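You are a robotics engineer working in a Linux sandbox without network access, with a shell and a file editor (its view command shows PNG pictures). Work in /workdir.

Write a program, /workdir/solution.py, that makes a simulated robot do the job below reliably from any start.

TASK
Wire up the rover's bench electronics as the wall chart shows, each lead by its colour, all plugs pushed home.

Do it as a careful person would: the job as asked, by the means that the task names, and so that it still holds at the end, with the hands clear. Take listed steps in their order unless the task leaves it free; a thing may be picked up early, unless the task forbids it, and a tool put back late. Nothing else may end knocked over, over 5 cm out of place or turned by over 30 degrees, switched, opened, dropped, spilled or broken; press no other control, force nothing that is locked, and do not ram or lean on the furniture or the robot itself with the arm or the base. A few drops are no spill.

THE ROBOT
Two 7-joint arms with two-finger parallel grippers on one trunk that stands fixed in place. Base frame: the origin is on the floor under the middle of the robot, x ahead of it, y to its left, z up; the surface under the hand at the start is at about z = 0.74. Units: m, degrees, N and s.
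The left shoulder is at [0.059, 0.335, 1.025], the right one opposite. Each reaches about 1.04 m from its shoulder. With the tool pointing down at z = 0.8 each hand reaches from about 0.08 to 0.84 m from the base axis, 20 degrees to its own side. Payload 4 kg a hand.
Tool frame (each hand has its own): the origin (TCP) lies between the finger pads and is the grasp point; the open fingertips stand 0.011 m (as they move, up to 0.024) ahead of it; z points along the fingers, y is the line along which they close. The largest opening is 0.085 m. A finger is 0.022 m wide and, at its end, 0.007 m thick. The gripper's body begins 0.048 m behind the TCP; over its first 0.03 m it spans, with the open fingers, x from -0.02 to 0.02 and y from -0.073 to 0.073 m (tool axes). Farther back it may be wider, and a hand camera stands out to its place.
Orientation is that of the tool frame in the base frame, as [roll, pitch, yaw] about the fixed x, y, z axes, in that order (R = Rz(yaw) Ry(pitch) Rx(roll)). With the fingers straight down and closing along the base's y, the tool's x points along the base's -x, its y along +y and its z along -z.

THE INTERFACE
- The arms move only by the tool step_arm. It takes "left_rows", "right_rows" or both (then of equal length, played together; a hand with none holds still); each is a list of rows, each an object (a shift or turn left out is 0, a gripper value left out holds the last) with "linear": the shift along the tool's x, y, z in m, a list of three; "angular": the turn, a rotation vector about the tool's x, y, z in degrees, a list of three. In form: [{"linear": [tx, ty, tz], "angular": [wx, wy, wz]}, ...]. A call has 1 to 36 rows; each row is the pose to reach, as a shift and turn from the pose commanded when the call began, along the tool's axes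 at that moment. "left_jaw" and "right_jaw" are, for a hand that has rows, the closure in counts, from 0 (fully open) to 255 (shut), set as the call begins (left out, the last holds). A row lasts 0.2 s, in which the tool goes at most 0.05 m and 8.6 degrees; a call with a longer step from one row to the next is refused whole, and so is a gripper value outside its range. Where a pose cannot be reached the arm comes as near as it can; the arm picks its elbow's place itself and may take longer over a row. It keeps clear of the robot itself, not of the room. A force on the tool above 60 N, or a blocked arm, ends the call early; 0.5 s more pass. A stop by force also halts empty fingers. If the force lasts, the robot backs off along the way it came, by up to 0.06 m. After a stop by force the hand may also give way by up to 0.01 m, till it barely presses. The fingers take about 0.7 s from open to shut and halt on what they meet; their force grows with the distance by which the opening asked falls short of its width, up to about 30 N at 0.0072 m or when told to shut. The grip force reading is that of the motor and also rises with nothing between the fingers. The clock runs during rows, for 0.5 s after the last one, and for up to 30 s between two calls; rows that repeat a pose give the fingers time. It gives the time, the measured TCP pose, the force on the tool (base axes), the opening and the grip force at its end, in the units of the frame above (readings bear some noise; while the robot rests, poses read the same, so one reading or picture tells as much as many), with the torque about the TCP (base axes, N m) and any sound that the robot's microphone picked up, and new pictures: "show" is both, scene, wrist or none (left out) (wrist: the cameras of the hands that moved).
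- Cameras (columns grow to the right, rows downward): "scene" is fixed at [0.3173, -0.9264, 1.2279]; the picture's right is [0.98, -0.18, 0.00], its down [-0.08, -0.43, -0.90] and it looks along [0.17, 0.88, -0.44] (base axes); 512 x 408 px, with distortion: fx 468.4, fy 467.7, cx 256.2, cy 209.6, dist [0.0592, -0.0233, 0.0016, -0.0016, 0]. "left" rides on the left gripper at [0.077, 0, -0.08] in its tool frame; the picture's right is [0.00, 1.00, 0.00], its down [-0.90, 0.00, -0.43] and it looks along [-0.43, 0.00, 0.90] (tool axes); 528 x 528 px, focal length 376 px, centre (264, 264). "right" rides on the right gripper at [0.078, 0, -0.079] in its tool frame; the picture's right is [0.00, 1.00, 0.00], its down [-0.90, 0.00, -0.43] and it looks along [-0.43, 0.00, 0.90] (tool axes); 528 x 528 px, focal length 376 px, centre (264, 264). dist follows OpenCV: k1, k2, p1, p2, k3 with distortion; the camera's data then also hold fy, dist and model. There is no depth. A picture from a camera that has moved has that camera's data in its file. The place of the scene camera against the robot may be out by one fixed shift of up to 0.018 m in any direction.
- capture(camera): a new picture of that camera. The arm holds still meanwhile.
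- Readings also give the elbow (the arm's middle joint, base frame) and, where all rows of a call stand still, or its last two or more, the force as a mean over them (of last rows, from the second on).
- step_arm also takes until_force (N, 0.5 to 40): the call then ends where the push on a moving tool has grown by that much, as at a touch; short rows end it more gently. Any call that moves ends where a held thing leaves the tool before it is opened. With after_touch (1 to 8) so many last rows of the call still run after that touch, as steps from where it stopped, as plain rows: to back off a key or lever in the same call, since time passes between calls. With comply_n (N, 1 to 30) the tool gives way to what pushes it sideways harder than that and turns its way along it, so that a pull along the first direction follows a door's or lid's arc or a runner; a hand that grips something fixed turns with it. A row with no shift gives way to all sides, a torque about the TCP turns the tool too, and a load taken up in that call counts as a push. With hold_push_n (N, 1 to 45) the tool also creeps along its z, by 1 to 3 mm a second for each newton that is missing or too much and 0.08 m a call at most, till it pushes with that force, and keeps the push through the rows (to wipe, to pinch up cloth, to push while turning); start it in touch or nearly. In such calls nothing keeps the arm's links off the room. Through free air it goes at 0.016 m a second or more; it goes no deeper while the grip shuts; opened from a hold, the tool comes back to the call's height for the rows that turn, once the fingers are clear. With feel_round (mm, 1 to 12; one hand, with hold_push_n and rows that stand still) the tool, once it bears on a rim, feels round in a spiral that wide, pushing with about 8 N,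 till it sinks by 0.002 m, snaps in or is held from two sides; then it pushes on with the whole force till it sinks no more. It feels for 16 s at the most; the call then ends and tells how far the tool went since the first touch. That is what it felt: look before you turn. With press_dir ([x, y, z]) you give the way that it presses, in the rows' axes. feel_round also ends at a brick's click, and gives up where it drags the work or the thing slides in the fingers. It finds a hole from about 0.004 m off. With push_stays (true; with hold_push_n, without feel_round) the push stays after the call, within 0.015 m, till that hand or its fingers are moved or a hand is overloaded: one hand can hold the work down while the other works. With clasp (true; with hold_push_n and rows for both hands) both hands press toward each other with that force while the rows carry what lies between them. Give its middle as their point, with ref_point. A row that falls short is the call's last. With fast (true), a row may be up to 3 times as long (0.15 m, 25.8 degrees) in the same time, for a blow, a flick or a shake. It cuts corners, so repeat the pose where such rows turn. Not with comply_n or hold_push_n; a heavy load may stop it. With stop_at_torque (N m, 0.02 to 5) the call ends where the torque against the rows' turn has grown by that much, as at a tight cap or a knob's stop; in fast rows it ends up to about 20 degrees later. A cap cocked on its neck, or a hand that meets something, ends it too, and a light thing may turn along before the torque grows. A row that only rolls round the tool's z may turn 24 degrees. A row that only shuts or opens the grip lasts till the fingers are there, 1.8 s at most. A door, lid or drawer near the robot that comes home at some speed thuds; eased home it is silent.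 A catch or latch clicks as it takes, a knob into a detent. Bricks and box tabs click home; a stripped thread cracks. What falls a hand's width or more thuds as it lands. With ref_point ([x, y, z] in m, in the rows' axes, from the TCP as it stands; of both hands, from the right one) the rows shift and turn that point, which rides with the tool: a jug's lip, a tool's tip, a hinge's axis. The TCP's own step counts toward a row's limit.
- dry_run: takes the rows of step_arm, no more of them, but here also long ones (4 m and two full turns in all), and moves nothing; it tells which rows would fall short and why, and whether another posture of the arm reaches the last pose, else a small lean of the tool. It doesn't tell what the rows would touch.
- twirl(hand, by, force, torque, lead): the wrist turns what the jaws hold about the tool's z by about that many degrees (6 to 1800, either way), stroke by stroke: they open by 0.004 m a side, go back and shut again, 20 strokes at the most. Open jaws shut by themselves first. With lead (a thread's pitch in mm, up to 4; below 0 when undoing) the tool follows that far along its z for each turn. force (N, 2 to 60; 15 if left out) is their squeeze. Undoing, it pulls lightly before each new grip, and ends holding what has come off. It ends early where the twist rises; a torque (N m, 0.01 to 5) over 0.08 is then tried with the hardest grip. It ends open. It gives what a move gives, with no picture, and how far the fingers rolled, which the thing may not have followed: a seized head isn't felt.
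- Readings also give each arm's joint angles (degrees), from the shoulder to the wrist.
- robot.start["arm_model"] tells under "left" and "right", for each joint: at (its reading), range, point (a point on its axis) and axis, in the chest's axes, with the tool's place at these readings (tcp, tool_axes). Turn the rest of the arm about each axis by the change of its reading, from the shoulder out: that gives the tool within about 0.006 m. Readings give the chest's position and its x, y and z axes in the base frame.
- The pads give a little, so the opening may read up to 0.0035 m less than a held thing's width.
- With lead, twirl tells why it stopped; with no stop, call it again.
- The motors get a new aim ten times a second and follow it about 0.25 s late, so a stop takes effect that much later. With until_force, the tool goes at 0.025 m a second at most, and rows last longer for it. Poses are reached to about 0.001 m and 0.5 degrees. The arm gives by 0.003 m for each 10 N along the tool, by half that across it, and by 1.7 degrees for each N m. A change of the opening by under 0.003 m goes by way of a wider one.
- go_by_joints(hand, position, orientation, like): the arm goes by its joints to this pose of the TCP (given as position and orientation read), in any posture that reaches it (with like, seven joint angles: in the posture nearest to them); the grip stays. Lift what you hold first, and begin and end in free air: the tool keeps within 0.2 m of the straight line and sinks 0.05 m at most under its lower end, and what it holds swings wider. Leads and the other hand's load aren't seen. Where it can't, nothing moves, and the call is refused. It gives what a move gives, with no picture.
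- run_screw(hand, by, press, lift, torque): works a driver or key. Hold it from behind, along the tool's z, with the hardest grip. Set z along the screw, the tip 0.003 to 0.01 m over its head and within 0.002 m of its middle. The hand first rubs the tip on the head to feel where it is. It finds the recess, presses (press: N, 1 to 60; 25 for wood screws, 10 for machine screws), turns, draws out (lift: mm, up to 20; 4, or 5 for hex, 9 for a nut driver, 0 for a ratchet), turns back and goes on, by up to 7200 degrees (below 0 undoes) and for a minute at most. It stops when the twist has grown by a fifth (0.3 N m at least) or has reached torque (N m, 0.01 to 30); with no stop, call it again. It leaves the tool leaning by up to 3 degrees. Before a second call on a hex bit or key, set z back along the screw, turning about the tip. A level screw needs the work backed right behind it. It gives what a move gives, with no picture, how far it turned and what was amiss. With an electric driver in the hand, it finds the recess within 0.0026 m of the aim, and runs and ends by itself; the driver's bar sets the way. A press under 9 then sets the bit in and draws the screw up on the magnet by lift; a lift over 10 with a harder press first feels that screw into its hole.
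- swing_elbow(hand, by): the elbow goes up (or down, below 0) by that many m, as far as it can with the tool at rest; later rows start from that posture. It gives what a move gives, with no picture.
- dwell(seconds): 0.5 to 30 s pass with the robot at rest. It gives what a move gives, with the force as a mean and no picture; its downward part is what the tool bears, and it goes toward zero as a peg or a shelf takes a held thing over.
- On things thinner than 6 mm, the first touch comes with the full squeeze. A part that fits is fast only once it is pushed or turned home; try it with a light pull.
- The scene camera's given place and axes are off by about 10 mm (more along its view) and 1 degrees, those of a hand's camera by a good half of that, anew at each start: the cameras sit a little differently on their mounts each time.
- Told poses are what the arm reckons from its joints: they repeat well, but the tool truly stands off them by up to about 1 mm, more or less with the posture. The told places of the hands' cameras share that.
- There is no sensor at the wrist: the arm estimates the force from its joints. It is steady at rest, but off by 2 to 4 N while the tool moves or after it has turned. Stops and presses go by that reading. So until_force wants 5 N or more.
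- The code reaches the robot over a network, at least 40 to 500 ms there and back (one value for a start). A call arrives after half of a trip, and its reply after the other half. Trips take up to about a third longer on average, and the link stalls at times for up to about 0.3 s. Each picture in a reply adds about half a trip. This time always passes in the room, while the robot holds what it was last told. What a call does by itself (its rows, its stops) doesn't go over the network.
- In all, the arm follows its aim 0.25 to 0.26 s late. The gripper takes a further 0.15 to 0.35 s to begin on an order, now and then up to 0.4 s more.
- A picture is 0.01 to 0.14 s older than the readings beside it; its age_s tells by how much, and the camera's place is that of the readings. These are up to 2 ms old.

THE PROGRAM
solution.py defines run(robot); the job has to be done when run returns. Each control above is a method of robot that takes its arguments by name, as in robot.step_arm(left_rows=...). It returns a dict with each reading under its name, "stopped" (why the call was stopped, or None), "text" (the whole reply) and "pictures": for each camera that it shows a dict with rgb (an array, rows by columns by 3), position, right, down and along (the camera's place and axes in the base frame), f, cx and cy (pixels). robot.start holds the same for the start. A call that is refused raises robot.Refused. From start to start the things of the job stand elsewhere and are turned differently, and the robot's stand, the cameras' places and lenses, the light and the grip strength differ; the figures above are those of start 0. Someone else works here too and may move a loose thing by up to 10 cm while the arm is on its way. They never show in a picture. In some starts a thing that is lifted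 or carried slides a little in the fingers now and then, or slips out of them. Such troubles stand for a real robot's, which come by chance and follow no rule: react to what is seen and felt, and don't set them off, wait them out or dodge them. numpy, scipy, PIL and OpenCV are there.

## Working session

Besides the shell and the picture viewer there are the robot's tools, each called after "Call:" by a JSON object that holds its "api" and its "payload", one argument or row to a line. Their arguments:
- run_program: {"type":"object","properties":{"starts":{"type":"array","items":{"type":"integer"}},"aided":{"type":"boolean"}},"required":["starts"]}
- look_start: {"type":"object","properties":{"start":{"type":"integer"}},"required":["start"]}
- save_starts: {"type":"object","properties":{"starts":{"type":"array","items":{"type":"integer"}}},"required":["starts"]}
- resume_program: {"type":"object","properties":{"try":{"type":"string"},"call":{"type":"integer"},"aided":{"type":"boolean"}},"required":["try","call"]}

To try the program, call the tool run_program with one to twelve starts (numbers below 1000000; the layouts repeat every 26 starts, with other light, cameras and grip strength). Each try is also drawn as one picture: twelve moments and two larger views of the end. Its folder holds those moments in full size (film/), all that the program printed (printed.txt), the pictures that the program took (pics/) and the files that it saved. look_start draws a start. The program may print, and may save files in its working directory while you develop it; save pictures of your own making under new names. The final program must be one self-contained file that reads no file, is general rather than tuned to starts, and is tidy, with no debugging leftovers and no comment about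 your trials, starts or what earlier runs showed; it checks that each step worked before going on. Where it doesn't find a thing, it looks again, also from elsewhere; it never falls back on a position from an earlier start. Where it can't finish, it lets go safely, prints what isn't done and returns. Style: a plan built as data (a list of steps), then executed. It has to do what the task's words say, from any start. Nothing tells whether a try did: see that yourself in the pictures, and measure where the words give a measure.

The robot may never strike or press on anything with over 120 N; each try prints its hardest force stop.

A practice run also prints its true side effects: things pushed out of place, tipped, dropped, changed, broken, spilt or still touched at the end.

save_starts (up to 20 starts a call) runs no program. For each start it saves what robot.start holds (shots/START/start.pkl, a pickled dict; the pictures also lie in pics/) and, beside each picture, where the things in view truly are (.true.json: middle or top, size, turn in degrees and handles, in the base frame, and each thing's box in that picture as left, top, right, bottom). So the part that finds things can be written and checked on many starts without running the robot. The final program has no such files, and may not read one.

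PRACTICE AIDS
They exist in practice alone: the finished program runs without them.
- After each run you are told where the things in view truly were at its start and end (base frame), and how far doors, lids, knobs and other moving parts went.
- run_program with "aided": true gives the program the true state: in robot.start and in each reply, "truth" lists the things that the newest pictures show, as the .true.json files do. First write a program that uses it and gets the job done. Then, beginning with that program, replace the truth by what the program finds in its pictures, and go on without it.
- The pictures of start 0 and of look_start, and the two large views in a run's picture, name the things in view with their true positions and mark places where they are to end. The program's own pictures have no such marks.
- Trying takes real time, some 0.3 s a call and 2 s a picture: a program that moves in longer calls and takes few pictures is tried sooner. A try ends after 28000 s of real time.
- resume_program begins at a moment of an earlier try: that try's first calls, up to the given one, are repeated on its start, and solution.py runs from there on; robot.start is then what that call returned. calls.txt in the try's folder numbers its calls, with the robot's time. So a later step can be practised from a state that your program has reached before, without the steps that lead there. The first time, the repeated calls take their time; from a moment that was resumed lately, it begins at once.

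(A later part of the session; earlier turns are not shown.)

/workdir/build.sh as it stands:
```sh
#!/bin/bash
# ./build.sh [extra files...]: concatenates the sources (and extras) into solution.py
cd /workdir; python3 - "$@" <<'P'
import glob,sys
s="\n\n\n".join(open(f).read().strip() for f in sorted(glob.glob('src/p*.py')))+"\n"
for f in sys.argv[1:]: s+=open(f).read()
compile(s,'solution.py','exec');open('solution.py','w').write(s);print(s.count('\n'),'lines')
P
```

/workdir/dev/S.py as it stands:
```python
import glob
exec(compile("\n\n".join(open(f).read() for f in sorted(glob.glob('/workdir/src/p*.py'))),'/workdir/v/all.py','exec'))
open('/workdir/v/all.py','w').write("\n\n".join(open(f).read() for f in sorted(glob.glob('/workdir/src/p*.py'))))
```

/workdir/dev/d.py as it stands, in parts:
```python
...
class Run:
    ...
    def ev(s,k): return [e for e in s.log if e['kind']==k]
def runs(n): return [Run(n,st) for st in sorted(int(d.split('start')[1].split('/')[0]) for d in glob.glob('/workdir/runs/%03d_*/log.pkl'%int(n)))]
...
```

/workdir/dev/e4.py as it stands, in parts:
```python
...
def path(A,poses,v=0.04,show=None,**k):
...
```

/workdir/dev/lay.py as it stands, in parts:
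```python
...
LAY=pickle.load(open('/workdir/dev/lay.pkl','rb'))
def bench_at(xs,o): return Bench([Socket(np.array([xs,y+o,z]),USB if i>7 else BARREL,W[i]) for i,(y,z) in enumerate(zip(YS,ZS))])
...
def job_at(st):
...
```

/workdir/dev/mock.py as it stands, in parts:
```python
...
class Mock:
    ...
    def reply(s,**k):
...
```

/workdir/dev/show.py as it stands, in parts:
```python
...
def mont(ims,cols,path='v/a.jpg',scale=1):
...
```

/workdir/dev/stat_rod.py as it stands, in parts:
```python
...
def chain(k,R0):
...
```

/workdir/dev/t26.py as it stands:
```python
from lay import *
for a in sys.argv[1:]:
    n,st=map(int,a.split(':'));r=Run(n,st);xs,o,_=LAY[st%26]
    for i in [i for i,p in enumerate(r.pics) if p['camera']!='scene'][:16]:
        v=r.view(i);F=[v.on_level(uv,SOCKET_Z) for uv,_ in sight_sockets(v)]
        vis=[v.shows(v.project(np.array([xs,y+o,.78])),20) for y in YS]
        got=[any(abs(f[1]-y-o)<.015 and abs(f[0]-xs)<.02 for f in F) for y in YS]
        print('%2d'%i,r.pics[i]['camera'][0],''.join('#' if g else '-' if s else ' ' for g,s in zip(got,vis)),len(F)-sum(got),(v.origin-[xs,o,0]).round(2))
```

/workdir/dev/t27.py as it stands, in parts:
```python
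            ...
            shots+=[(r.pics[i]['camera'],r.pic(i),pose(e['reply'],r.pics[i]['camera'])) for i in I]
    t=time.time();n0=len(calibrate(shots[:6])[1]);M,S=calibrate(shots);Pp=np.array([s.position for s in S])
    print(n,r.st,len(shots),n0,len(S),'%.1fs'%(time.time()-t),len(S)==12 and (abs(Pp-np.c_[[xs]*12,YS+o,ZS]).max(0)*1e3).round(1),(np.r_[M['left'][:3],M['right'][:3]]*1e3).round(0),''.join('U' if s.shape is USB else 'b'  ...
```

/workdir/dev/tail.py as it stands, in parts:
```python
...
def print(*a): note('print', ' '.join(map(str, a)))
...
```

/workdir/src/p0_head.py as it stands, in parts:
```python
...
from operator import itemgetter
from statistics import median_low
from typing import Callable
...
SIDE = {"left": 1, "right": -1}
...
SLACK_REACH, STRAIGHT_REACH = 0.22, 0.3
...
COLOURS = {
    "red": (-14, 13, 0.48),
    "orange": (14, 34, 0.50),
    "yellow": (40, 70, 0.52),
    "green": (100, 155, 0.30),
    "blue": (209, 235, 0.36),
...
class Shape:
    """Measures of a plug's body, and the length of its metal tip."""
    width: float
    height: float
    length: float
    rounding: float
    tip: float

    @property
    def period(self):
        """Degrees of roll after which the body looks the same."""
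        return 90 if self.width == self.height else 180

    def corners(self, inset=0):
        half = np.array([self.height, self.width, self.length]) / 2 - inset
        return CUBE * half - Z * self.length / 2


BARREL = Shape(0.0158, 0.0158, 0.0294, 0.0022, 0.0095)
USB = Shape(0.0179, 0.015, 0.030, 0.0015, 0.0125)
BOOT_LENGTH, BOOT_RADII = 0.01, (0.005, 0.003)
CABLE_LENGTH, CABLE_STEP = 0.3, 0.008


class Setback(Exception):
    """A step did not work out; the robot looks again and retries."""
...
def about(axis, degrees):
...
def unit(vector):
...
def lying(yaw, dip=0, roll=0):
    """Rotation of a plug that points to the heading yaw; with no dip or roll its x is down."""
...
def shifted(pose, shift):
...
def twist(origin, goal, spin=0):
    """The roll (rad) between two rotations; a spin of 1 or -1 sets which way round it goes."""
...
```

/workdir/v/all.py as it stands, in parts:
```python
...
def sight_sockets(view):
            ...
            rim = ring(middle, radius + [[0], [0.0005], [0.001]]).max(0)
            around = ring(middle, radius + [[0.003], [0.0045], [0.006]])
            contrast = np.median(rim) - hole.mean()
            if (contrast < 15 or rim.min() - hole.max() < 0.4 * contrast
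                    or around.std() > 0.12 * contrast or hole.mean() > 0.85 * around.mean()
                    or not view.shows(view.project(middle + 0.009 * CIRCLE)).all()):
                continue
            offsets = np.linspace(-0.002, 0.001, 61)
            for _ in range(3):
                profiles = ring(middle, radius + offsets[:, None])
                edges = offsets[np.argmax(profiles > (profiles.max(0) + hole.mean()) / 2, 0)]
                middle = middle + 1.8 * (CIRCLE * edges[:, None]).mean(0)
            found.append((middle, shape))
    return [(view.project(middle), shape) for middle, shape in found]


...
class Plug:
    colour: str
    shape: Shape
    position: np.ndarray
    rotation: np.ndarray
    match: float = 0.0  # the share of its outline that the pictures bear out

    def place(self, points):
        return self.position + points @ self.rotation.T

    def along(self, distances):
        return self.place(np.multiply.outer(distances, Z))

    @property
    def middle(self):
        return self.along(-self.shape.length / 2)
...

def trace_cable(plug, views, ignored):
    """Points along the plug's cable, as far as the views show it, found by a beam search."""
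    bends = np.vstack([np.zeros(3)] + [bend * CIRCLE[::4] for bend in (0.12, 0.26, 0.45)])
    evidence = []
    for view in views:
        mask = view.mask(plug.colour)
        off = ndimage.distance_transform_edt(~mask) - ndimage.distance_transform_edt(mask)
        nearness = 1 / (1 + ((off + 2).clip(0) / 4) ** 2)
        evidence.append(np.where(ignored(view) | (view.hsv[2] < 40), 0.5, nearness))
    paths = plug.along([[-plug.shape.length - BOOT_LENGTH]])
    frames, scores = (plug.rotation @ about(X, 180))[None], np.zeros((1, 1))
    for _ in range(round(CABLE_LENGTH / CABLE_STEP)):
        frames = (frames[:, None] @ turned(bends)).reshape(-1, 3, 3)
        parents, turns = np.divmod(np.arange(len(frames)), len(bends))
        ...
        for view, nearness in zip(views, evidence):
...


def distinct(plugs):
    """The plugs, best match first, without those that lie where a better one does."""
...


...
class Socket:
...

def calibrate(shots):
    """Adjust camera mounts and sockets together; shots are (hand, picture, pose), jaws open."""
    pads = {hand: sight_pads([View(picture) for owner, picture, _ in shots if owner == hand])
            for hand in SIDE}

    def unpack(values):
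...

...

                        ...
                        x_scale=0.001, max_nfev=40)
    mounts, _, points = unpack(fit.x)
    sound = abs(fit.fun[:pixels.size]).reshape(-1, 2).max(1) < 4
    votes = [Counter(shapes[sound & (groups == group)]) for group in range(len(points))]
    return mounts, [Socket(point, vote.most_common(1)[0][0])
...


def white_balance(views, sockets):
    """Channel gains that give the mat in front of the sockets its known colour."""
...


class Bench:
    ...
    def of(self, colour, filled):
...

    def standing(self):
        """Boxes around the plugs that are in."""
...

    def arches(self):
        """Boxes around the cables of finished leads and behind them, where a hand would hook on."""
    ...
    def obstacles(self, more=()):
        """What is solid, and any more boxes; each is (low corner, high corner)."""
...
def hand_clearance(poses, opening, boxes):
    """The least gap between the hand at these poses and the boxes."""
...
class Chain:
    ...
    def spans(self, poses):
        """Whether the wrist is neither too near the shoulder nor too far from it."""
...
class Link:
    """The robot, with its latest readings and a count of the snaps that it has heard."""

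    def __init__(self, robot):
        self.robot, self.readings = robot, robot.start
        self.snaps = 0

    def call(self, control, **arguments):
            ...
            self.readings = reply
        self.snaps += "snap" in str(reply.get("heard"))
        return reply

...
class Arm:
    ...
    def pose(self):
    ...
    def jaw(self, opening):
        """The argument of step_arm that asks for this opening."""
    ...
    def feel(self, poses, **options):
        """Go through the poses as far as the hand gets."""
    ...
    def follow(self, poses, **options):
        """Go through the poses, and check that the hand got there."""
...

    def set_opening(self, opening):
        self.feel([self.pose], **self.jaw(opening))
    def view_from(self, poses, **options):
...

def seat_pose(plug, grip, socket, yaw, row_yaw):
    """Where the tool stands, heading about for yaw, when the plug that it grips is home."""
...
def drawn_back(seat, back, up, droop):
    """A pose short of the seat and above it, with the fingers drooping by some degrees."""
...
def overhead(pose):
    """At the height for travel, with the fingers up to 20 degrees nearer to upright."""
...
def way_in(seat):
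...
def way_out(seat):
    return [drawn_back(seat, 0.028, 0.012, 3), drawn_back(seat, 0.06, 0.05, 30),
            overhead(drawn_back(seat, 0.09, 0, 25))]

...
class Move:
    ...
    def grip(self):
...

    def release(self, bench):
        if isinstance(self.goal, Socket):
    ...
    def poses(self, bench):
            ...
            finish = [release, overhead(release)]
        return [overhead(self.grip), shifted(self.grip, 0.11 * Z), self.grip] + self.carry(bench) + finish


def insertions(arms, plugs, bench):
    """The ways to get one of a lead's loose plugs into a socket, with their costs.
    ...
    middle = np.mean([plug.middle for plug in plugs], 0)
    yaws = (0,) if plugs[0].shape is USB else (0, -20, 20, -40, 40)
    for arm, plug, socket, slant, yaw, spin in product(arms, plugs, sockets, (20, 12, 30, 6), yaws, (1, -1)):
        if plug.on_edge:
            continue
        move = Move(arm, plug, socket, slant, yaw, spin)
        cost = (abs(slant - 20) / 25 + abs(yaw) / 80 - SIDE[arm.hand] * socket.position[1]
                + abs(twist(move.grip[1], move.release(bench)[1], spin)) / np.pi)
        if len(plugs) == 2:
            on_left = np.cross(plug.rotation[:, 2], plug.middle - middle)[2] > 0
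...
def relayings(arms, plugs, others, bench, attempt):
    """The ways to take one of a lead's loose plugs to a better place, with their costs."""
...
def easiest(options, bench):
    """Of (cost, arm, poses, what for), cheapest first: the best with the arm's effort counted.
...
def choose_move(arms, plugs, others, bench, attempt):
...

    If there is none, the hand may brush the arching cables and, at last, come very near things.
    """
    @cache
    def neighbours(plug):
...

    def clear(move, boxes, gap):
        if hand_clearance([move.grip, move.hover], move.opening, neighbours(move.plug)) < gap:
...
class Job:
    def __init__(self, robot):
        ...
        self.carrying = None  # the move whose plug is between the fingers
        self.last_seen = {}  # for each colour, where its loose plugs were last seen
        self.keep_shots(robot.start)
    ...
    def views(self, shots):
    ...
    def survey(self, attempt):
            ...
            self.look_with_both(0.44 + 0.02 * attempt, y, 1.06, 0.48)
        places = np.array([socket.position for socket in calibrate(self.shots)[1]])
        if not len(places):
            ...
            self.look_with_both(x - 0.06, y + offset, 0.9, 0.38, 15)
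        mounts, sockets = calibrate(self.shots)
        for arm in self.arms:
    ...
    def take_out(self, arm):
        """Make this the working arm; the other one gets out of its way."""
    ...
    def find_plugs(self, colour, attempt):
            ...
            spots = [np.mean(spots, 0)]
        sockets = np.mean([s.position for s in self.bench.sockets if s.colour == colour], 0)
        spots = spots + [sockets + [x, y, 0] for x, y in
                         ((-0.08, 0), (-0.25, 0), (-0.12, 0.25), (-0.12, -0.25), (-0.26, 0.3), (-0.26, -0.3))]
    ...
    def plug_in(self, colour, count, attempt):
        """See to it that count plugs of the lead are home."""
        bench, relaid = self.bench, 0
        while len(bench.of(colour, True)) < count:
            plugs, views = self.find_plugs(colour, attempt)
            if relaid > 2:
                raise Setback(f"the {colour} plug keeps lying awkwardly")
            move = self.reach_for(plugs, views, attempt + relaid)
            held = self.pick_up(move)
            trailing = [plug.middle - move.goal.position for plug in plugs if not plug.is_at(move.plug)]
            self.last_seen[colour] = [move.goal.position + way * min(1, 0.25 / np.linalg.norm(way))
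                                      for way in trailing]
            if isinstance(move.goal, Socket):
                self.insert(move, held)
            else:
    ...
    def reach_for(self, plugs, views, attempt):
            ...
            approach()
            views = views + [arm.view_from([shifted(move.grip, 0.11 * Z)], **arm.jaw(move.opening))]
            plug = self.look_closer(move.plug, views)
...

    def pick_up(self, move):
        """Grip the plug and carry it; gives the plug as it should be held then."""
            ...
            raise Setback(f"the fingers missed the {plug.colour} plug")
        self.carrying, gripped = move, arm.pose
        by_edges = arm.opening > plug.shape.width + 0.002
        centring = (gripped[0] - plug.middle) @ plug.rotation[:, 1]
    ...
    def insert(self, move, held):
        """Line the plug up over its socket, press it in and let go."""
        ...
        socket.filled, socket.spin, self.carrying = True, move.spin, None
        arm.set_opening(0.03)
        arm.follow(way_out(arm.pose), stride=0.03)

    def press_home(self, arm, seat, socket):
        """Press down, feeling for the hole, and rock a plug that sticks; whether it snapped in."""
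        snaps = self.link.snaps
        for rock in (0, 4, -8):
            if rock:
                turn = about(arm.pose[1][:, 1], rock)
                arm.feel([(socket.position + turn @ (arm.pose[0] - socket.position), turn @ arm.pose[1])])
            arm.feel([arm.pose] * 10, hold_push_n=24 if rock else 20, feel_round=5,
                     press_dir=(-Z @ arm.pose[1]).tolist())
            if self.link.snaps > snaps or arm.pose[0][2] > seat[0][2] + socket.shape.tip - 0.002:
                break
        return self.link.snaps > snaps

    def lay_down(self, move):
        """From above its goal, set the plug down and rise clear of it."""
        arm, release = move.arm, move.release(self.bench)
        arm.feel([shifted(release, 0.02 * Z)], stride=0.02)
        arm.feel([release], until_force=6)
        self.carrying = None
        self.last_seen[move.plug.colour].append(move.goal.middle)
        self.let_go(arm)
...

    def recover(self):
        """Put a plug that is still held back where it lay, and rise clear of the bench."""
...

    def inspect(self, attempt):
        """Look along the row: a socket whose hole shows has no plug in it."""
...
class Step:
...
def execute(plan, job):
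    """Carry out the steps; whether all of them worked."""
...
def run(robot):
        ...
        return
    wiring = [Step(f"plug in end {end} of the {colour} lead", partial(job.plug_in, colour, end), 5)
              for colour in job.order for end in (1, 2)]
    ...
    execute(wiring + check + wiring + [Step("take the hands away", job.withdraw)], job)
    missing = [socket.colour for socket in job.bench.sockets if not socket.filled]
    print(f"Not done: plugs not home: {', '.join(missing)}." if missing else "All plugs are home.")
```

```bash
cd /workdir && ./py dev/t26.py 17:40 17:38; ./py dev/t27.py 16 17; cat dev/u.py dev/lay.py; cat py
```

```text
 1 r     #-#####- 0 [-0.29 -0.18  1.1 ]
 2 l -#-#--       0 [-0.33  0.29  1.15]
 3 r      #--#### 0 [-0.33 -0.24  1.14]
 4 l -###---      0 [-0.33  0.24  1.14]
 5 r  ####--#--#  0 [-0.33  0.01  1.14]
 6 l ---          0 [-0.33  0.49  1.14]
 7 r    ####      0 [-0.16  0.05  0.96]
 8 l ##           0 [-0.16  0.44  0.96]
 9 r     ######   0 [-0.16 -0.07  0.96]
10 l ###          0 [-0.16  0.32  0.96]
11 r       #####  0 [-0.16 -0.18  0.96]
12 l  ####        0 [-0.16  0.21  0.96]
13 r         #### 0 [-0.16 -0.29  0.96]
14 l    ####      0 [-0.16  0.09  0.96]
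15 r           #- 0 [-0.16 -0.41  0.96]
16 l     #####    0 [-0.16 -0.02  0.96]
 1 r     ######## 0 [-0.23 -0.12  1.1 ]
 2 l -###-##      0 [-0.27  0.21  1.14]
 3 r        #--## 0 [-0.32 -0.39  1.14]
 4 l  -#####-##   1 [-0.32  0.08  1.15]
 5 r     --####-- 0 [-0.32 -0.14  1.14]
 6 l -##-##       0 [-0.32  0.33  1.15]
 7 r    #####     0 [-0.16  0.02  0.96]
 8 l ###          0 [-0.16  0.39  0.96]
 9 r      #####   0 [-0.16 -0.1   0.95]
10 l ####         0 [-0.16  0.27  0.96]
11 r        ####- 0 [-0.16 -0.21  0.96]
12 l   ####       0 [-0.16  0.16  0.96]
13 r          ### 0 [-0.16 -0.33  0.96]
14 l    #####     0 [-0.16  0.04  0.96]
15 r           ## 0 [-0.16 -0.44  0.96]
16 l     ######   0 [-0.16 -0.07  0.96]
16 27 16 11 12 2.9s [1.  0.7 0.8] [ 1.  6. -7. -4.  3. -1.] bbbbbbbbUUUU
16 28 16 9 12 2.4s [0.9 1.2 0.6] [ -3.   3. -11.   5.  -4.   9.] bbbbbbbbUUUU
16 29 16 12 12 3.6s [1.5 0.9 1.7] [-3. -3. -4.  2. -1. 18.] bbbbbbbbUUUU
16 30 16 8 12 3.5s [0.6 1.  1.6] [ -1.  -1. -10.   6.   4.   2.] bbbbbbbbUUUU
16 31 16 12 12 2.8s [0.9 0.4 1.1] [ 1.  1. 12. -3. -0.  1.] bbbbbbbbUUUU
16 32 16 11 12 3.0s [0.8 0.8 0.9] [  0.  -2. -13.   1.  -5.  14.] bbbbbbbbUUUU
16 33 16 9 12 2.9s [0.9 0.2 1.3] [ 5.  3.  1. -0. -1.  3.] bbbbbbbbUUUU
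16 34 16 8 12 2.9s [0.5 0.7 0.9] [ 6. -2.  9.  3. -1. -4.] bbbbbbbbUUUU
16 35 16 9 12 2.9s [0.8 0.6 0.8] [-2.  1.  2. -6. -1.  8.] bbbbbbbbUUUU
16 36 16 10 12 3.4s [0.8 0.9 1.7] [-5.  0. -0.  2. -1.  4.] bbbbbbbbUUUU
17 37 16 11 12 2.8s [1.3 0.6 0.4] [-1.  2. 11.  0.  2.  4.] bbbbbbbbUUUU
17 38 16 11 12 2.9s [0.7 0.5 0.8] [-10.   2.  -6.  -0.  -3.  -0.] bbbbbbbbUUUU
17 39 16 9 12 2.6s [1.  1.  0.6] [-3. -2. -1. -1. -1. -4.] bbbbbbbbUUUU
17 40 16 8 12 2.5s [10.3  3.   8.8] [ 3. -5. -2. -3. -6. -4.] bbbbbbbbUUUU
17 41 16 11 12 3.1s [0.5 0.5 0.9] [ 1.  2. 13. -3. -6. -6.] bbbbbbbbUUUU
17 42 16 11 12 3.6s [0.9 0.9 1.3] [-2. -2. 16. -3. -0.  1.] bbbbbbbbUUUU
17 45 16 11 12 2.7s [0.9 0.4 0.9] [ 2. -3. -7. -3.  4.  1.] bbbbbbbbUUUU
17 46 16 9 12 3.5s [0.7 0.8 1.6] [ 1. -3. -3. -1. -6.  2.] bbbbbbbbUUUU
import pickle,cv2,numpy as np,sys,glob,json
sys.path.insert(0,'/workdir/dev'); sys.path.insert(0,'/workdir')
from show import mont
from scipy.spatial.transform import Rotation as Ro
np.set_printoptions(precision=4,suppress=True,linewidth=200)
def load(n): return pickle.load(open(glob.glob('/workdir/runs/%03d_*'%int(n))[0]+'/log.pkl','rb'))
def shot(s): return pickle.load(open(f'/workdir/shots/{s}/start.pkl','rb'))
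def ray(p,u,v):
    d=p['along']+p['right']*(u-p['cx'])/p['f']+p['down']*(v-p['cy'])/p['f'];return d/np.linalg.norm(d)
def atz(p,u,v,z):
    d=ray(p,u,v);return p['position']+d*(z-p['position'][2])/d[2]
def proj(p,X):
    d=np.array(X)-p['position'];z=d@p['along'];return np.stack([p['cx']+p['f']*(d@p['right'])/z,p['cy']+p['f']*(d@p['down'])/z],-1)
def tri(obs):
    A=np.zeros((3,3));b=np.zeros(3)
    for p,u,v in obs:
        d=ray(p,u,v);M=np.eye(3)-np.outer(d,d);A+=M;b+=M@p['position']
    return np.linalg.solve(A,b)
def crop(p,u,v,r,size=400):
    im=p['rgb'][:,:,::-1] if isinstance(p,dict) else p
    s=size/(2*r);M=np.array([[s,0,size/2-s*u],[0,s,size/2-s*v]]);return cv2.warpAffine(np.ascontiguousarray(im),M,(size,size),flags=cv2.INTER_CUBIC)
def ortho(p,z,x0,x1,y0,y1,res):
    xs=np.arange(x1,x0,-res);ys=np.arange(y1,y0,-res)
    Y,X=np.meshgrid(ys,xs);uv=proj(p,np.stack([X,Y,X*0+z],-1)).astype(np.float32)
    return cv2.remap(np.ascontiguousarray(p['rgb'][:,:,::-1]),uv[...,0],uv[...,1],cv2.INTER_CUBIC)
from d import *
import os
YS=np.array([ 0.4151,0.323,0.2671,0.1701,0.0771,0.0252,-0.0268,-0.1079,-0.1599,-0.212,-0.2962,-0.3643]);ZS=[.781,.777,.777,.786,.777,.777,.777,.777,.777,.777,.785,.785]
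W=('purple', 'purple', 'orange', 'red', 'red', 'orange', 'yellow', 'yellow', 'blue', 'green', 'blue', 'green')
if not os.path.exists('/workdir/dev/lay.pkl'):
    L={}
    for st in range(26):
        s=shot(st);tr={}
        for f in glob.glob(f'shots/{st}/pics/*.true.json'):
            T=json.load(open(f));T=T if isinstance(T,list) else T['things']
            for q in T:tr[q['name'],tuple(q.get('centre',()))]=q
        Pp=np.array([View(p).on_level(uv,SOCKET_Z) for h,p in s['pictures'].items() if h!='scene' for uv,_ in sight_sockets(View(p))])
        o=min(np.arange(-.2,.12,.05),key=lambda o:np.minimum(abs(Pp[:,1,None]-YS-o).min(1),.015).sum());xs=.634+.05*round((np.median(Pp[:,0])-.634)/.05)
        L[st]=(xs,o,[(n.split()[0],c,q['yaw']-90) for (n,c),q in tr.items() if n.endswith(' plug')])
    pickle.dump(L,open('/workdir/dev/lay.pkl','wb'))
LAY=pickle.load(open('/workdir/dev/lay.pkl','rb'))
def bench_at(xs,o): return Bench([Socket(np.array([xs,y+o,z]),USB if i>7 else BARREL,W[i]) for i,(y,z) in enumerate(zip(YS,ZS))])
def plugs_at(st): return [Plug(col,USB if col in('blue','green') else BARREL,np.array(c)+lying(y)[:,2]*.0153,lying(y)) for col,c,y in LAY[st][2]]
def job_at(st):
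    class Rb: Refused=Exception;start=shot(st)
    return Job(Rb)
#!/bin/bash
cd /workdir; PYTHONPATH=$PYTHONPATH:/workdir/dev:/workdir python3 "$@"
```

```bash
cd /workdir && cp -r src v/src17 && ./py - <<'E'
from d import *
from collections import Counter
c=Counter()
for n in (16,17):
  for r in runs(n):
    sn=po=0
    for e in r.ev('call'):
        h=e['reply'].get('heard')
        if h: c[repr(h)]+=1; sn+=str(h).count('snap'); po+=str(h).count('pop')
        if h and 'pop' in str(h): print(n,r.st,round(e['clock']),h,e['text'],e['args'], [l for l in e['reply']['text'].split('\n') if 'pop' in l])
    print(n,r.st,'snaps',sn,'pops',po,'filled',sum(s[3] for s in r.sockets))
print(c)
E
```

```text
16 27 snaps 12 pops 0 filled 12
16 28 399 pop step_arm {'left_rows': 13, 'show': 'none'} ['heard: pop']
16 28 snaps 12 pops 1 filled 11
16 29 snaps 12 pops 0 filled 12
16 30 snaps 12 pops 0 filled 12
16 31 snaps 12 pops 0 filled 12
16 32 snaps 12 pops 0 filled 12
16 33 snaps 12 pops 0 filled 12
16 34 snaps 12 pops 0 filled 12
16 35 snaps 12 pops 0 filled 12
16 36 snaps 12 pops 0 filled 12
17 37 snaps 8 pops 0 filled 8
17 38 188 pop step_arm {'right_rows': 23, 'show': 'none'} ['heard: pop']
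17 38 snaps 11 pops 1 filled 11
17 39 snaps 8 pops 0 filled 8
17 40 466 pop go_by_joints {'hand': 'left', 'position': [0.4061928012386138, 0.17597864791153417, 1.3359118222247675], 'orientation': [141.0521545075612, -70.97962031513018, -6.572726999604306], 'like': [-25.0, -22.0, 0.0, 112.0, 105.4, -72.7, -106.9]} ['heard: pop']
17 40 snaps 10 pops 1 filled 10
17 41 snaps 9 pops 0 filled 9
17 42 1188 pop step_arm {'right_rows': 12, 'show': 'none'} ['heard: pop']
17 42 snaps 11 pops 1 filled 11
17 45 snaps 9 pops 0 filled 9
17 46 snaps 10 pops 0 filled 10
Counter({"'snap'": 196, "'thud'": 32, "'pop'": 4})
```

```bash
cd /workdir && ls runs/016_start27 runs/016_start27/film | head -40; cat dev/at.py dev/pv.py dev/ev.py dev/show.py dev/pr.py
```

```text
runs/016_start27:
calls.txt
film
film.png
log.pkl
pics
printed.txt
solution.py

runs/016_start27/film:
00_0s.png
01_26s.png
02_60s.png
03_88s.png
04_119s.png
05_156s.png
06_212s.png
07_268s.png
08_339s.png
09_419s.png
10_519s.png
11_615s.png
from d import *
# at.py run cols scale start:clock[,clock] ... : the last picture before that time, zoomed on the last fit
ims=[];RAD=float(sys.argv[3])
for a in sys.argv[4:]:
    st,ts=a.split(':');r=Run(sys.argv[1],st);B=r.bench()
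    for t in map(float,ts.split(',')):
        e=[e for e in r.log if e['clock']<=t+.6 and e.get('plugs')][-1];pl=list(map(P,e['plugs']));i=e['views'][-1]
        ims.append(draw(r.view(i),pl,300,RAD,txt=f'{st}@{t:.0f}:{i}'));print(st,t,e['kind'],e['text'],'dx %.3f'%(pl[0].middle[0]-B.x))
mont(ims,int(sys.argv[2]))
from d import *
# pv.py run cols scale start:idx,idx ...
ims=[]
for a in sys.argv[4:]:
    st,ids=a.split(':');r=Run(sys.argv[1],st)
    for i in ids.split(','):
        z=i.endswith('z');i=int(i.rstrip('z'))
        pl=[P(p) for e in r.log if i in e.get('views',()) for p in e['plugs']]
        if z: im=draw(r.view(i),pl,528,txt=f'{st}:{i}')
        else:
            im=r.pic(i)['rgb'][:,:,::-1].copy();cv2.putText(im,f'{st}:{i}',(5,25),0,.8,(0,255,255),2)
            for p in pl:
                a,b=r.view(i).project(p.along([-.028,.01])).astype(int);cv2.arrowedLine(im,tuple(a),tuple(b),(255,255,255),1)
        ims.append(im)
mont(ims,int(sys.argv[2]),scale=float(sys.argv[3]))
from d import *
# ev.py run start [t0 t1] [calls]
r=Run(*sys.argv[1:3]);t0,t1=map(float,sys.argv[3:5]) if len(sys.argv)>4 else (0,1e9);full=len(sys.argv)>5
for e in r.log:
    if not t0<=e['clock']<=t1:continue
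    if e['kind']=='call':
        a,q=e['args'],e['reply'];h=a.get('hand') or ('left' if 'left_rows' in a else 'right')
        if 'clock' not in q:
            if 'short' in q['text']:print('   dry',q['text'][:170])
        elif full or 'hold_push_n' in a or q.get('stopped') or q.get('heard'):
            print('%4.0f'%e['clock'],'#%d'%e['n'],e['text'][:4],h[0],np.round(q[h+'_position'],3),'w',q[h+'_width'],*(['F',np.round(q[h+'_force']).astype(int),'q',np.round(q[h+'_joint angles']).astype(int),'p%d'%(e['pic']-1)] if full else []),(q.get('stopped') or '').split('):')[-1].split(';')[0][:40],q.get('heard',''),*[v for k,v in q.items() if 'went' in k],*['SHORT' for k in q if 'out of reach' in k])
    else:print('%4.0f'%e['clock'],e['kind'],e['text'],e.get('views',''))
import pickle,cv2,numpy as np,sys
def mont(ims,cols,path='v/a.jpg',scale=1):
    h=max(i.shape[0] for i in ims);w=max(i.shape[1] for i in ims)
    ims=[cv2.copyMakeBorder(i,0,h-i.shape[0],0,w-i.shape[1],0) for i in ims]
    while len(ims)%cols: ims.append(ims[0]*0)
    m=np.vstack([np.hstack(ims[i:i+cols]) for i in range(0,len(ims),cols)])
    if scale!=1:m=cv2.resize(m,None,fx=scale,fy=scale,interpolation=cv2.INTER_AREA if scale<1 else cv2.INTER_CUBIC)
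    cv2.imwrite(path,m,[1,93])
if __name__=='__main__':
    import glob
    log=pickle.load(open(glob.glob('runs/'+sys.argv[1]+'_*')[0]+'/log.pkl','rb'))
    ims=[]
    for a in sys.argv[4:]:
        i=int(a.rstrip('lrs'))
        for c,p in (log[i].get('pictures') or {}).items():
            if a[-1] in 'lrs' and c[0]!=a[-1]: continue
            im=p['rgb'][:,:,::-1].copy(); cv2.putText(im,f'{i}{c[0]}',(5,25),0,0.8,(0,255,255),2); ims.append(im)
    mont(ims,int(sys.argv[2]),scale=float(sys.argv[3]))
import sys; from d import *
for r in runs(int(sys.argv[1])):
    print('== start', r.st, 'end %.0f' % r.log[-1]['clock'], r.order)
    for e in r.ev('print'): print('  %.0f' % e['clock'], e['text'][-230:].replace('plug in end ','').replace(' of the','').replace(' lead:',':'))
```

View /workdir/start0/pics/000_scene.png

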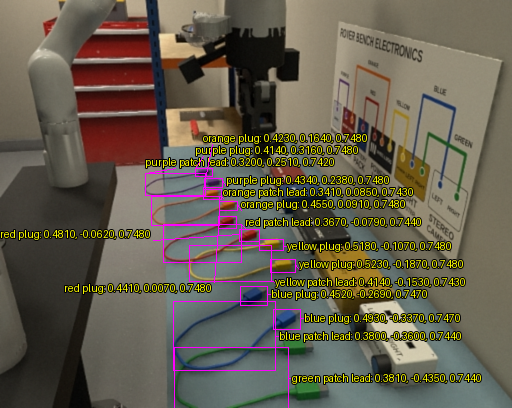

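```bash
cd /workdir && ./py - <<'E'
from u import *
fs=sorted(glob.glob('runs/016_start27/film/*'))
mont([cv2.imread(fs[i]) for i in (4,7,8,11)],2)
E
```

```text
(no output)
```

View /workdir/v/a.jpg

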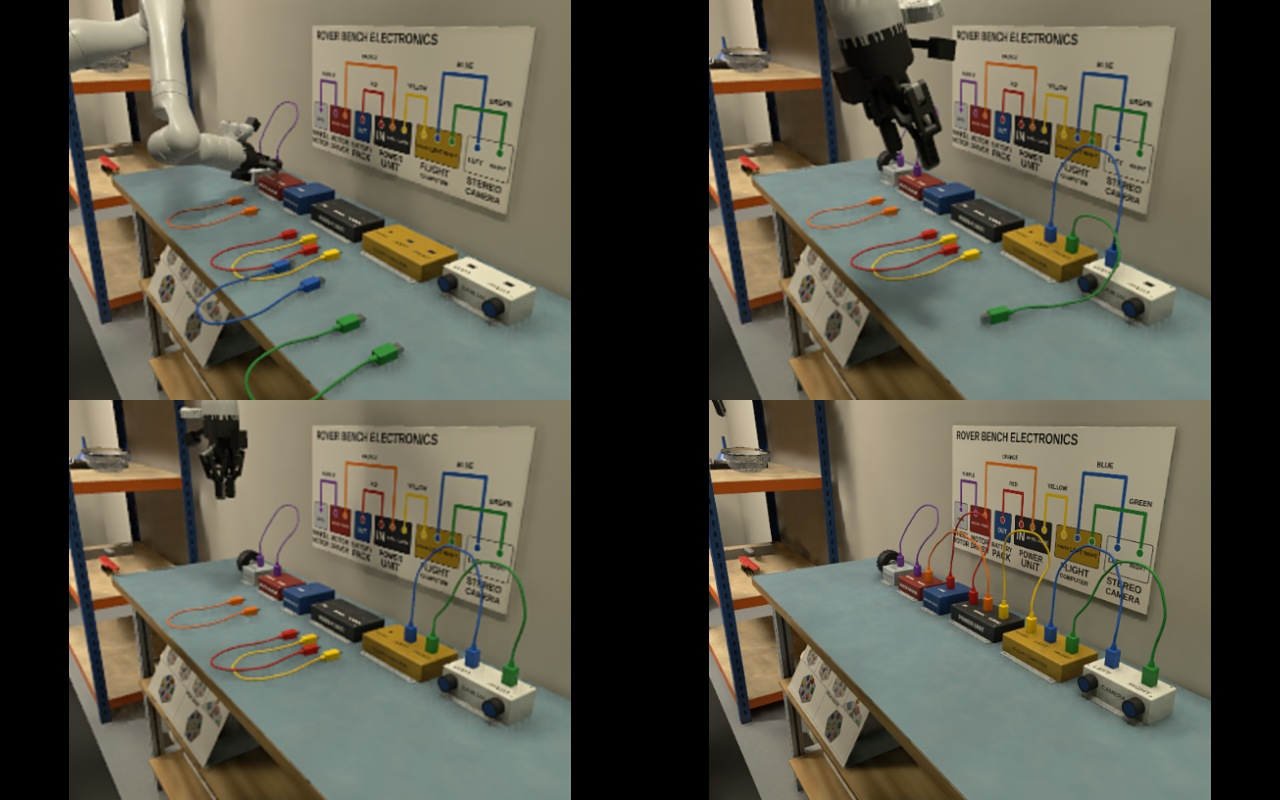

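```bash
cd /workdir && python3 - <<'E'
import sys; sys.path.insert(0,'dev'); from sub import sub
sub(0,'CABLE_LENGTH, CABLE_STEP = 0.3, 0.008\n','')
sub(2,'def trace_cable(','','def distinct(')
# calibration
sub(3,'''def calibrate(shots):
    """Adjust camera mounts and sockets together; shots are (hand, picture, pose), jaws open."""
''','''def calibrate(shots, parallax):
    """Adjust camera mounts and sockets together; shots are (hand, picture, pose), jaws open.

    A socket counts only if it was seen from directions that differ by the parallax (rad).
    """
''')
sub(3,'''    mounts, _, points = unpack(fit.x)
''','''    mounts, views, points = unpack(fit.x)
''')
sub(3,'''    votes = [Counter(shapes[sound''','''    sockets = []
    for group, point in enumerate(points):
        own = sound & (groups == group)
        rays = [unit(point - views[index].origin) for index in indices[own]]
        if rays and np.linalg.norm(np.ptp(rays, axis=0)) > parallax:
            sockets.append(Socket(point, mode(shapes[own])))
    return mounts, sockets


''','def white_balance')
sub(0,'from statistics import median_low','from statistics import median_low, mode')
sub(3,'''    def standing(self):''','''    def middle(self, colour):
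        return np.mean([s.position for s in self.sockets if s.colour == colour], 0)

    def standing(self):''')
sub(6,'calibrate(self.shots)[1]','calibrate(self.shots, 0)[1]')
sub(6,'mounts, sockets = calibrate(self.shots)','mounts, sockets = calibrate(self.shots, 0.25)')
# link
sub(4,'''    """The robot, with its latest readings and a count of the snaps that it has heard."""
''','''    """The robot, with its latest readings."""
''')
sub(4,'''        self.snaps = 0
''','''        self.latched = 0  # plugs heard to snap in, less those heard to pop out
''')
sub(4,'''        self.snaps += "snap" in str(reply.get("heard"))
''','''        heard = str(reply.get("heard"))
        self.latched += heard.count("snap") - heard.count("pop")
''')
sub(4,'''    def set_opening(self, opening):''','''    def creep(self, pose):
        """Go gently to the pose; whether nothing was in the way."""
        for _ in range(2):
            self.feel([pose], until_force=8)
            if np.linalg.norm(self.pose[0] - pose[0]) < 0.004:
                return True
        return False

    def set_opening(self, opening):''')
# moves
sub(5,'''drawn_back(seat, 0.06, 0.05, 30),
            overhead(drawn_back(seat, 0.09, 0, 25))]''','''drawn_back(seat, 0.075, 0.05, 30),
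            overhead(drawn_back(seat, 0.15, 0, 30))]''')
sub(5,'''def insertions(arms, plugs, bench):''','''class Recast(Move):
    """Takes a plug out of its socket and back in, laying the lead's other end on the open mat."""

    @property
    def squared(self):
        return self.plug

    def entry(self):
        return way_out(self.grip)[::-1]

    def carry(self, bench):
        stations = [(0, 0.03, 0), (0.04, 0.32, 30), (0.32, 0.32, 65), (0.3, 0.18, 60)]
        return [drawn_back(self.grip, *station) for station in stations] + way_in(self.grip)[:1]


def insertions(arms, plugs, bench):''')
sub(5,'''    def release(self, bench):''','''    def entry(self):
        return [overhead(self.grip), shifted(self.grip, 0.11 * Z)]

    def release(self, bench):''')
sub(5,'''        return [overhead(self.grip), shifted(self.grip, 0.11 * Z), self.grip] + self.carry(bench) + finish''',
'''        return self.entry() + [self.grip] + self.carry(bench) + finish''')
sub(5,'''    yaws = (0,) if plugs[0].shape is USB else (0, -20, 20, -40, 40)
    for arm, plug, socket, slant, yaw, spin in product(arms, plugs, sockets, (20, 12, 30, 6), yaws, (1, -1)):
        if plug.on_edge:
''','''    for arm, plug, socket, slant, yaw, spin in product(
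            arms, plugs, sockets, (20, 12, 30, 6), SEAT_YAWS[plugs[0].shape], (1, -1)):
        if plug.on_edge or plug.balked:
''')
sub(5,'''def seat_pose(''','''SEAT_YAWS = {BARREL: (0, -20, 20, -40, 40), USB: (0,)}


def seat_pose(''')
sub(5,'''    If there is none, the hand may brush the arching cables and, at last, come very near things.
''','''    Only if there is none may the hand brush the arching cables.
''')
sub(5,'''    def clear(move, boxes, gap):''','''    def clear(move, boxes):
        room = hand_clearance([move.grip, move.hover], move.opening, neighbours(move.plug))
        return room > 0.001 and move.is_clear(bench, boxes)

    kinds = [sorted(insertions(arms, plugs, bench), key=itemgetter(0)),
             sorted(relayings(arms, plugs, others, bench, attempt), key=itemgetter(0))]
    demands = [bench.obstacles(bench.arches()), bench.obstacles()]
    for boxes, ranked, opening in product(demands, kinds, (0.032, 0.024)):
        moves = ((cost, replace(move, opening=opening)) for cost, move in ranked)
        best = easiest(((cost, move.arm, move.poses(bench), move)
                        for cost, move in moves if clear(move, boxes)), bench)
        if best:
            return best
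    raise Setback(f"no {plugs[0].colour} plug can be gripped where it lies")


def choose_recast(arms, socket, bench):
    """The cheapest way to take hold of a plug that is in, and the function that readies its arm."""
    options = []
    for arm, slant, yaw in product(arms, (20, 30), SEAT_YAWS[socket.shape]):
        plug = Plug(socket.colour, socket.shape, socket.position, lying(180 + bench.yaw + yaw, 90))
        move = Recast(arm, plug, socket, slant, yaw, socket.spin)
        if move.is_clear(bench, bench.obstacles()):
            options.append((move.strain, arm, move.poses(bench), move))
    best = easiest(sorted(options, key=itemgetter(0)), bench)
    if not best:
        raise Setback(f"the {socket.colour} plug can't be gripped in its socket")
    return best
''','')
sub(5,'''finish


class Recast''','''finish

    def is_clear(self, bench, boxes):
        poses = self.poses(bench)
        return self.arm.chain.spans(poses) and hand_clearance(poses, 0.024, boxes) > 0.001


class Recast''')
sub(5,'''    def entry(self):
        return [overhead''','''    @property
    def strain(self):
        """How awkwardly the hand stands at the socket."""
        return (abs(self.slant - 20) / 25 + abs(self.yaw) / 80
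                - SIDE[self.arm.hand] * self.goal.position[1])

    def entry(self):
        return [overhead''')
sub(5,'''        cost = (abs(slant - 20) / 25 + abs(yaw) / 80 - SIDE[arm.hand] * socket.position[1]
                + abs(twist(move.grip[1], move.release(bench)[1], spin)) / np.pi)
''','''        cost = move.strain + abs(twist(move.grip[1], move.release(bench)[1], spin)) / np.pi
''')
sub(2,'''that the pictures bear out
''','''that the pictures bear out
    balked: bool = False  # whether the last grip on it failed
''')
# job
sub(6,'''        self.last_seen = {}''','''        self.balked = []  # the plugs on which a grip has failed since the last good one
        self.last_seen = {}''')
sub(6,'''        sockets = np.mean([s.position for s in self.bench.sockets if s.colour == colour], 0)
''','''        sockets = self.bench.middle(colour)
''')
sub(6,'''        bench, relaid = self.bench, 0
''','''        bench, relaid = self.bench, 0
        if attempt in (2, 4) and len(bench.of(colour, True)) == 1 < count:
            self.recast(*bench.of(colour, True))
''')
sub(6,'''            held = self.pick_up(move)
''','''            self.close_on(move)
            held = self.carry(move)
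''')
sub(6,'''        for _ in range(3):
            move, approach = choose_move''','''        plugs = [replace(plug, balked=any(map(plug.is_at, self.balked))) for plug in plugs]
        for _ in range(3):
            move, approach = choose_move''')
sub(6,'''[arm.view_from([shifted(move.grip, 0.11 * Z)], **''','''[arm.view_from(move.entry()[1:], **''')
sub(6,'''    def pick_up(self, move):''','''    def close_on(self, move):
        self.balked.append(move.plug)
        if not move.arm.creep(move.grip):
            raise Setback(f"something is in the way beside the {move.plug.colour} plug")
        move.arm.set_opening(0)

    def carry(self, move):
        """Check the grip and carry the plug; gives the plug as it should be held then."""
        arm, plug = move.arm, move.squared
''','''        if isinstance(move.goal, Socket):
            self.check_grip''')
sub(6,'''        self.carrying, gripped = move, arm.pose
''','''        self.carrying, self.balked, gripped = move, [], arm.pose
''')
sub(6,'''        arm.set_opening(0.03)
        arm.follow(way_out(arm.pose), stride=0.03)
''','''        self.leave_socket(arm)
''')
sub(6,'''    def press_home(self, arm, seat, socket):''','''    def press_home(self, arm, seat, socket):
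        """Press the plug in, and rock it if it sticks; whether it snapped home."""
        latched = self.link.latched
        for rock in (0, 4, -8):
            if rock:
                position, rotation = arm.pose
                turn = about(rotation[:, 1], rock)
                arm.feel([(socket.position + turn @ (position - socket.position), turn @ rotation)])
            arm.press_down(24 if rock else 20)
            on_the_rim = arm.pose[0][2] > seat[0][2] + socket.shape.tip - 0.002
            if self.link.latched > latched or on_the_rim:
                break
        return self.link.latched > latched

    @staticmethod
    def leave_socket(arm):
        arm.set_opening(0.03)
        arm.follow(way_out(arm.pose), stride=0.03)

''','''    def lay_down(''')
sub(4,'''    def set_opening(self, opening):''','''    def press_down(self, force):
        """Press what is held straight down, feeling round for its hole."""
        self.feel([self.pose] * 10, hold_push_n=force, feel_round=5,
                  press_dir=(-Z @ self.pose[1]).tolist())

    def set_opening(self, opening):''')
sub(6,'''    def recover(self):''','''    # Putting things right.

    def recover(self):''')
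sub(6,'''    def inspect(self, attempt):''','''    def regrip(self, socket):
        """Close the fingers on the plug that stands in the socket."""
        move, approach = choose_recast(self.arms, socket, self.bench)
        arm = self.take_out(move.arm)
        approach()
        arm.follow(move.entry(), stride=0.03, **arm.jaw(move.opening))
        self.close_on(move)
        return move

    def recast(self, socket):
        """Lift a lead by the plug that is in, to get its other end out of an awkward place."""
        move = self.regrip(socket)
        socket.filled = False
        self.last_seen[socket.colour] = [socket.position - SLACK_REACH * about(Z, move.yaw) @ X]
        self.insert(move, self.carry(move))

    def secure(self, colour, attempt):
        """If a plug was heard to pop, feel for it and press it home: first around this lead."""
        bench, link = self.bench, self.link
        for lead in sorted(COLOURS, key=lambda lead: abs(bench.middle(lead) - bench.middle(colour))[1]):
            if link.latched >= len(bench.standing()):
                break
            for socket in bench.of(lead, True):
                arm = self.regrip(socket).arm
                socket.filled = arm.opening > socket.shape.width - 0.002
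                if socket.filled:
                    arm.press_down(24)
                self.leave_socket(arm)
        link.latched = len(bench.standing())

    def inspect(self, attempt):''')
sub(6,'''    wiring = [Step(f"plug in end''','''    wiring = [step for colour in job.order for step in (
        Step(f"plug in one {colour} end", partial(job.plug_in, colour, 1), tries=5),
        Step(f"plug in the other {colour} end", partial(job.plug_in, colour, 2), tries=6),
        Step(f"secure the plugs near the {colour} lead", partial(job.secure, colour)))]
    check = [Step("check the sockets", job.inspect)]
    clear = [Step("take the hands away", job.withdraw)]
    # A step with nothing left to do does nothing, so the later rounds only mend what came loose.
    execute(wiring + check + wiring + clear + wiring + clear, job)
''','''    missing = [''')
E
sed -i 's/calibrate(shots\[:6\])/calibrate(shots[:6],0)/; s/calibrate(shots);/calibrate(shots,.25);/' dev/t27.py
cat dev/S.py; ./build.sh && ./py dev/t27.py 16 17 | cut -c1-60
```

```text
import glob
exec(compile("\n\n".join(open(f).read() for f in sorted(glob.glob('/workdir/src/p*.py'))),'/workdir/v/all.py','exec'))
open('/workdir/v/all.py','w').write("\n\n".join(open(f).read() for f in sorted(glob.glob('/workdir/src/p*.py'))))
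1570 lines
16 27 16 11 12 2.8s [1.  0.7 0.8] [ 1.  6. -7. -4.  3. -1.] 
16 28 16 9 12 2.4s [0.9 1.2 0.6] [ -3.   3. -11.   5.  -4.  
16 29 16 12 12 3.6s [1.5 0.9 1.7] [-3. -3. -4.  2. -1. 18.] 
16 30 16 8 12 3.1s [0.6 1.  1.6] [ -1.  -1. -10.   6.   4.  
16 31 16 12 12 2.6s [0.9 0.4 1.1] [ 1.  1. 12. -3. -0.  1.] 
16 32 16 11 12 2.9s [0.8 0.8 0.9] [  0.  -2. -13.   1.  -5. 
16 33 16 9 12 2.7s [0.9 0.2 1.3] [ 5.  3.  1. -0. -1.  3.] b
16 34 16 8 12 2.6s [0.5 0.7 0.9] [ 6. -2.  9.  3. -1. -4.] b
16 35 16 9 12 2.6s [0.8 0.6 0.8] [-2.  1.  2. -6. -1.  8.] b
16 36 16 10 12 3.0s [0.8 0.9 1.7] [-5.  0. -0.  2. -1.  4.] 
17 37 16 11 12 2.5s [1.3 0.6 0.4] [-1.  2. 11.  0.  2.  4.] 
17 38 16 11 12 2.5s [0.7 0.5 0.8] [-10.   2.  -6.  -0.  -3. 
17 39 16 9 12 2.6s [1.  1.  0.6] [-3. -2. -1. -1. -1. -4.] b
17 40 16 8 11 3.4s False [ 3. -5. -2. -3. -6. -4.] bbbbbbbbU
17 41 16 11 12 4.4s [0.5 0.5 0.9] [ 1.  2. 13. -3. -6. -6.] 
17 42 16 11 12 4.1s [0.9 0.9 1.3] [-2. -2. 16. -3. -0.  1.] 
17 45 16 11 12 3.0s [0.9 0.4 0.9] [ 2. -3. -7. -3.  4.  1.] 
17 46 16 9 12 3.8s [0.7 0.8 1.6] [ 1. -3. -3. -1. -6.  2.] b
```

```bash
cd /workdir && cat > dev/t34.py <<'E'
from lay import *
import time
seen=set()
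for st in range(26):
    xs,o,_=LAY[st]
    if (round(xs,3),round(o,3)) in seen: continue
    seen.add((round(xs,3),round(o,3)))
    job=job_at(st);B=bench_at(xs,o);out=[];t=time.time()
    for s in B.sockets:s.filled=True
    for s in B.sockets:
        try:
            m,ap=choose_recast(job.arms,s,B);g,r=m.grip,m.release(B)
            assert np.linalg.norm(g[0]-r[0])<1e-4 and np.linalg.norm(g[1]-r[1])<1e-3
            out.append('%s%d/%d%s'%(m.arm.hand[0],m.slant,m.yaw,'' if m.is_clear(B,B.obstacles(B.arches())) else '!'))
        except Setback: out.append('NONE')
    print(st,xs,round(o,2),*out,'%.0fs'%(time.time()-t))
E
./py dev/t34.py
```

```text
0 0.634 -0.1 NONE NONE NONE r20/0! NONE r20/0 NONE NONE NONE r20/0 r20/0 r20/0 3s
1 0.684 -0.05 NONE l20/0 NONE NONE NONE NONE l20/0 NONE NONE r20/0 r30/0! r20/0 3s
2 0.684 0.05 NONE l20/0 l30/0! NONE NONE l20/0 NONE r20/0 l20/0 NONE NONE r30/0! 3s
3 0.684 -0.1 NONE NONE NONE r20/0! NONE r20/0 NONE NONE NONE r30/0 r30/0! r20/0 3s
6 0.684 -0.15 NONE NONE NONE NONE NONE NONE NONE r30/0! r30/0 r30/0 r20/0 NONE 2s
7 0.734 -0.1 NONE NONE NONE NONE NONE NONE NONE NONE NONE r30/0 r30/0! r30/0! 1s
9 0.684 -0.0 NONE l30/0! l30/0! NONE NONE NONE NONE NONE NONE NONE r30/0! r30/0! 2s
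11 0.634 -0.0 NONE l30/0! l20/0 NONE NONE NONE NONE NONE NONE NONE r30/0! r30/0! 2s
20 0.734 -0.05 NONE l20/0 NONE NONE l30/0! NONE l20/0 NONE NONE NONE r30/0! r30/0! 3s
22 0.734 -0.0 NONE l30/0! l30/0! NONE NONE NONE NONE NONE NONE NONE r30/0! r30/0! 2s
```

```bash
cd /workdir && ./py - <<'E'
from lay import *
st=1;xs,o,_=LAY[st];job=job_at(st);B=bench_at(xs,o)
for s in B.sockets:s.filled=True
for s in B.sockets:
    arm=job.left if s.position[1]>0 else job.right
    plug = Plug(s.colour, s.shape, s.position, lying(180, 90));m=Recast(arm,plug,s,20,0,1);Ps=m.poses(B)
    print(s.position[1].round(2),[int(1e3*hand_clearance([p],.024,B.obstacles())) for p in Ps],[int(arm.chain.spans([p])) for p in Ps],[(a and round(a[0],1)) for a in [arm.approach(Ps[:k],B) for k in (4,6,7,8,len(Ps))]])
E
```

```text
0.37 [184, 31, 1, -9, 1, 118, 324, 219, 29, 2, -9, 1, 31, 184] [1, 1, 1, 1, 1, 1, 1, 1, 1, 1, 1, 1, 1, 1] [np.float64(1.9), np.float64(1.9), np.float64(1.9), np.float64(1.9), np.float64(2.2)]
0.27 [184, 58, 8, 1, 1, 118, 307, 215, 47, 2, 1, 8, 58, 184] [1, 1, 1, 1, 1, 1, 1, 1, 1, 1, 1, 1, 1, 1] [np.float64(2.1), np.float64(1.7), np.float64(1.7), np.float64(2.3), None]
0.22 [184, 58, 8, 0, 0, 118, 277, 215, 47, 2, 0, 8, 58, 184] [1, 1, 1, 1, 1, 1, 1, 1, 1, 1, 1, 1, 1, 1] [np.float64(1.8), np.float64(1.7), np.float64(1.8), np.float64(1.6), np.float64(1.8)]
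0.12 [184, 58, 8, 0, 0, 118, 241, 224, 47, 2, 0, 8, 58, 184] [1, 1, 1, 1, 1, 1, 1, 1, 1, 1, 1, 1, 1, 1] [np.float64(0.7), np.float64(1.1), np.float64(0.6), np.float64(0.7), np.float64(0.8)]
0.03 [184, 58, 8, 0, 0, 118, 234, 215, 47, 2, 0, 8, 58, 184] [1, 1, 1, 1, 1, 1, 1, 1, 1, 1, 1, 1, 1, 1] [np.float64(0.8), np.float64(0.7), np.float64(0.5), np.float64(0.5), np.float64(1.2)]
-0.02 [184, 58, 8, 1, 1, 118, 234, 215, 47, 2, 0, 8, 58, 184] [1, 1, 1, 1, 1, 1, 1, 1, 1, 1, 1, 1, 1, 1] [np.float64(0.5), np.float64(0.5), np.float64(0.5), np.float64(0.5), np.float64(0.5)]
-0.08 [184, 58, 8, 1, 1, 118, 235, 215, 47, 2, 1, 8, 58, 184] [1, 1, 1, 1, 1, 1, 1, 1, 1, 1, 1, 1, 1, 1] [np.float64(0.8), np.float64(0.5), np.float64(1.4), np.float64(0.5), np.float64(1.1)]
-0.16 [184, 58, 8, 0, 0, 118, 252, 215, 47, 2, 0, 8, 58, 184] [1, 1, 1, 1, 1, 1, 1, 1, 1, 1, 1, 1, 1, 1] [np.float64(1.1), np.float64(1.2), np.float64(1.0), np.float64(1.0), np.float64(1.3)]
-0.21 [184, 58, 8, 0, 0, 118, 273, 215, 47, 2, 0, 8, 58, 184] [1, 1, 1, 1, 1, 1, 1, 1, 1, 1, 1, 1, 1, 1] [np.float64(1.9), np.float64(1.6), np.float64(2.4), np.float64(1.6), np.float64(1.6)]
-0.26 [184, 58, 8, 0, 0, 118, 301, 215, 47, 2, 1, 8, 58, 184] [1, 1, 1, 1, 1, 1, 1, 1, 1, 1, 1, 1, 1, 1] [np.float64(2.0), np.float64(2.1), np.float64(1.8), np.float64(2.2), None]
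-0.35 [184, 58, 8, 1, 1, 118, 324, 223, 47, 2, 1, 8, 58, 184] [1, 1, 1, 1, 1, 1, 1, 1, 1, 1, 1, 1, 1, 1] [np.float64(1.9), np.float64(1.9), np.float64(1.8), np.float64(1.8), np.float64(2.1)]
-0.41 [184, 58, 8, 1, 1, 118, 324, 223, 47, 2, 1, 8, 58, 184] [1, 1, 1, 1, 1, 1, 1, 1, 1, 1, 1, 1, 1, 1] [np.float64(1.9), np.float64(2.0), np.float64(1.8), np.float64(1.7), np.float64(2.4)]
```

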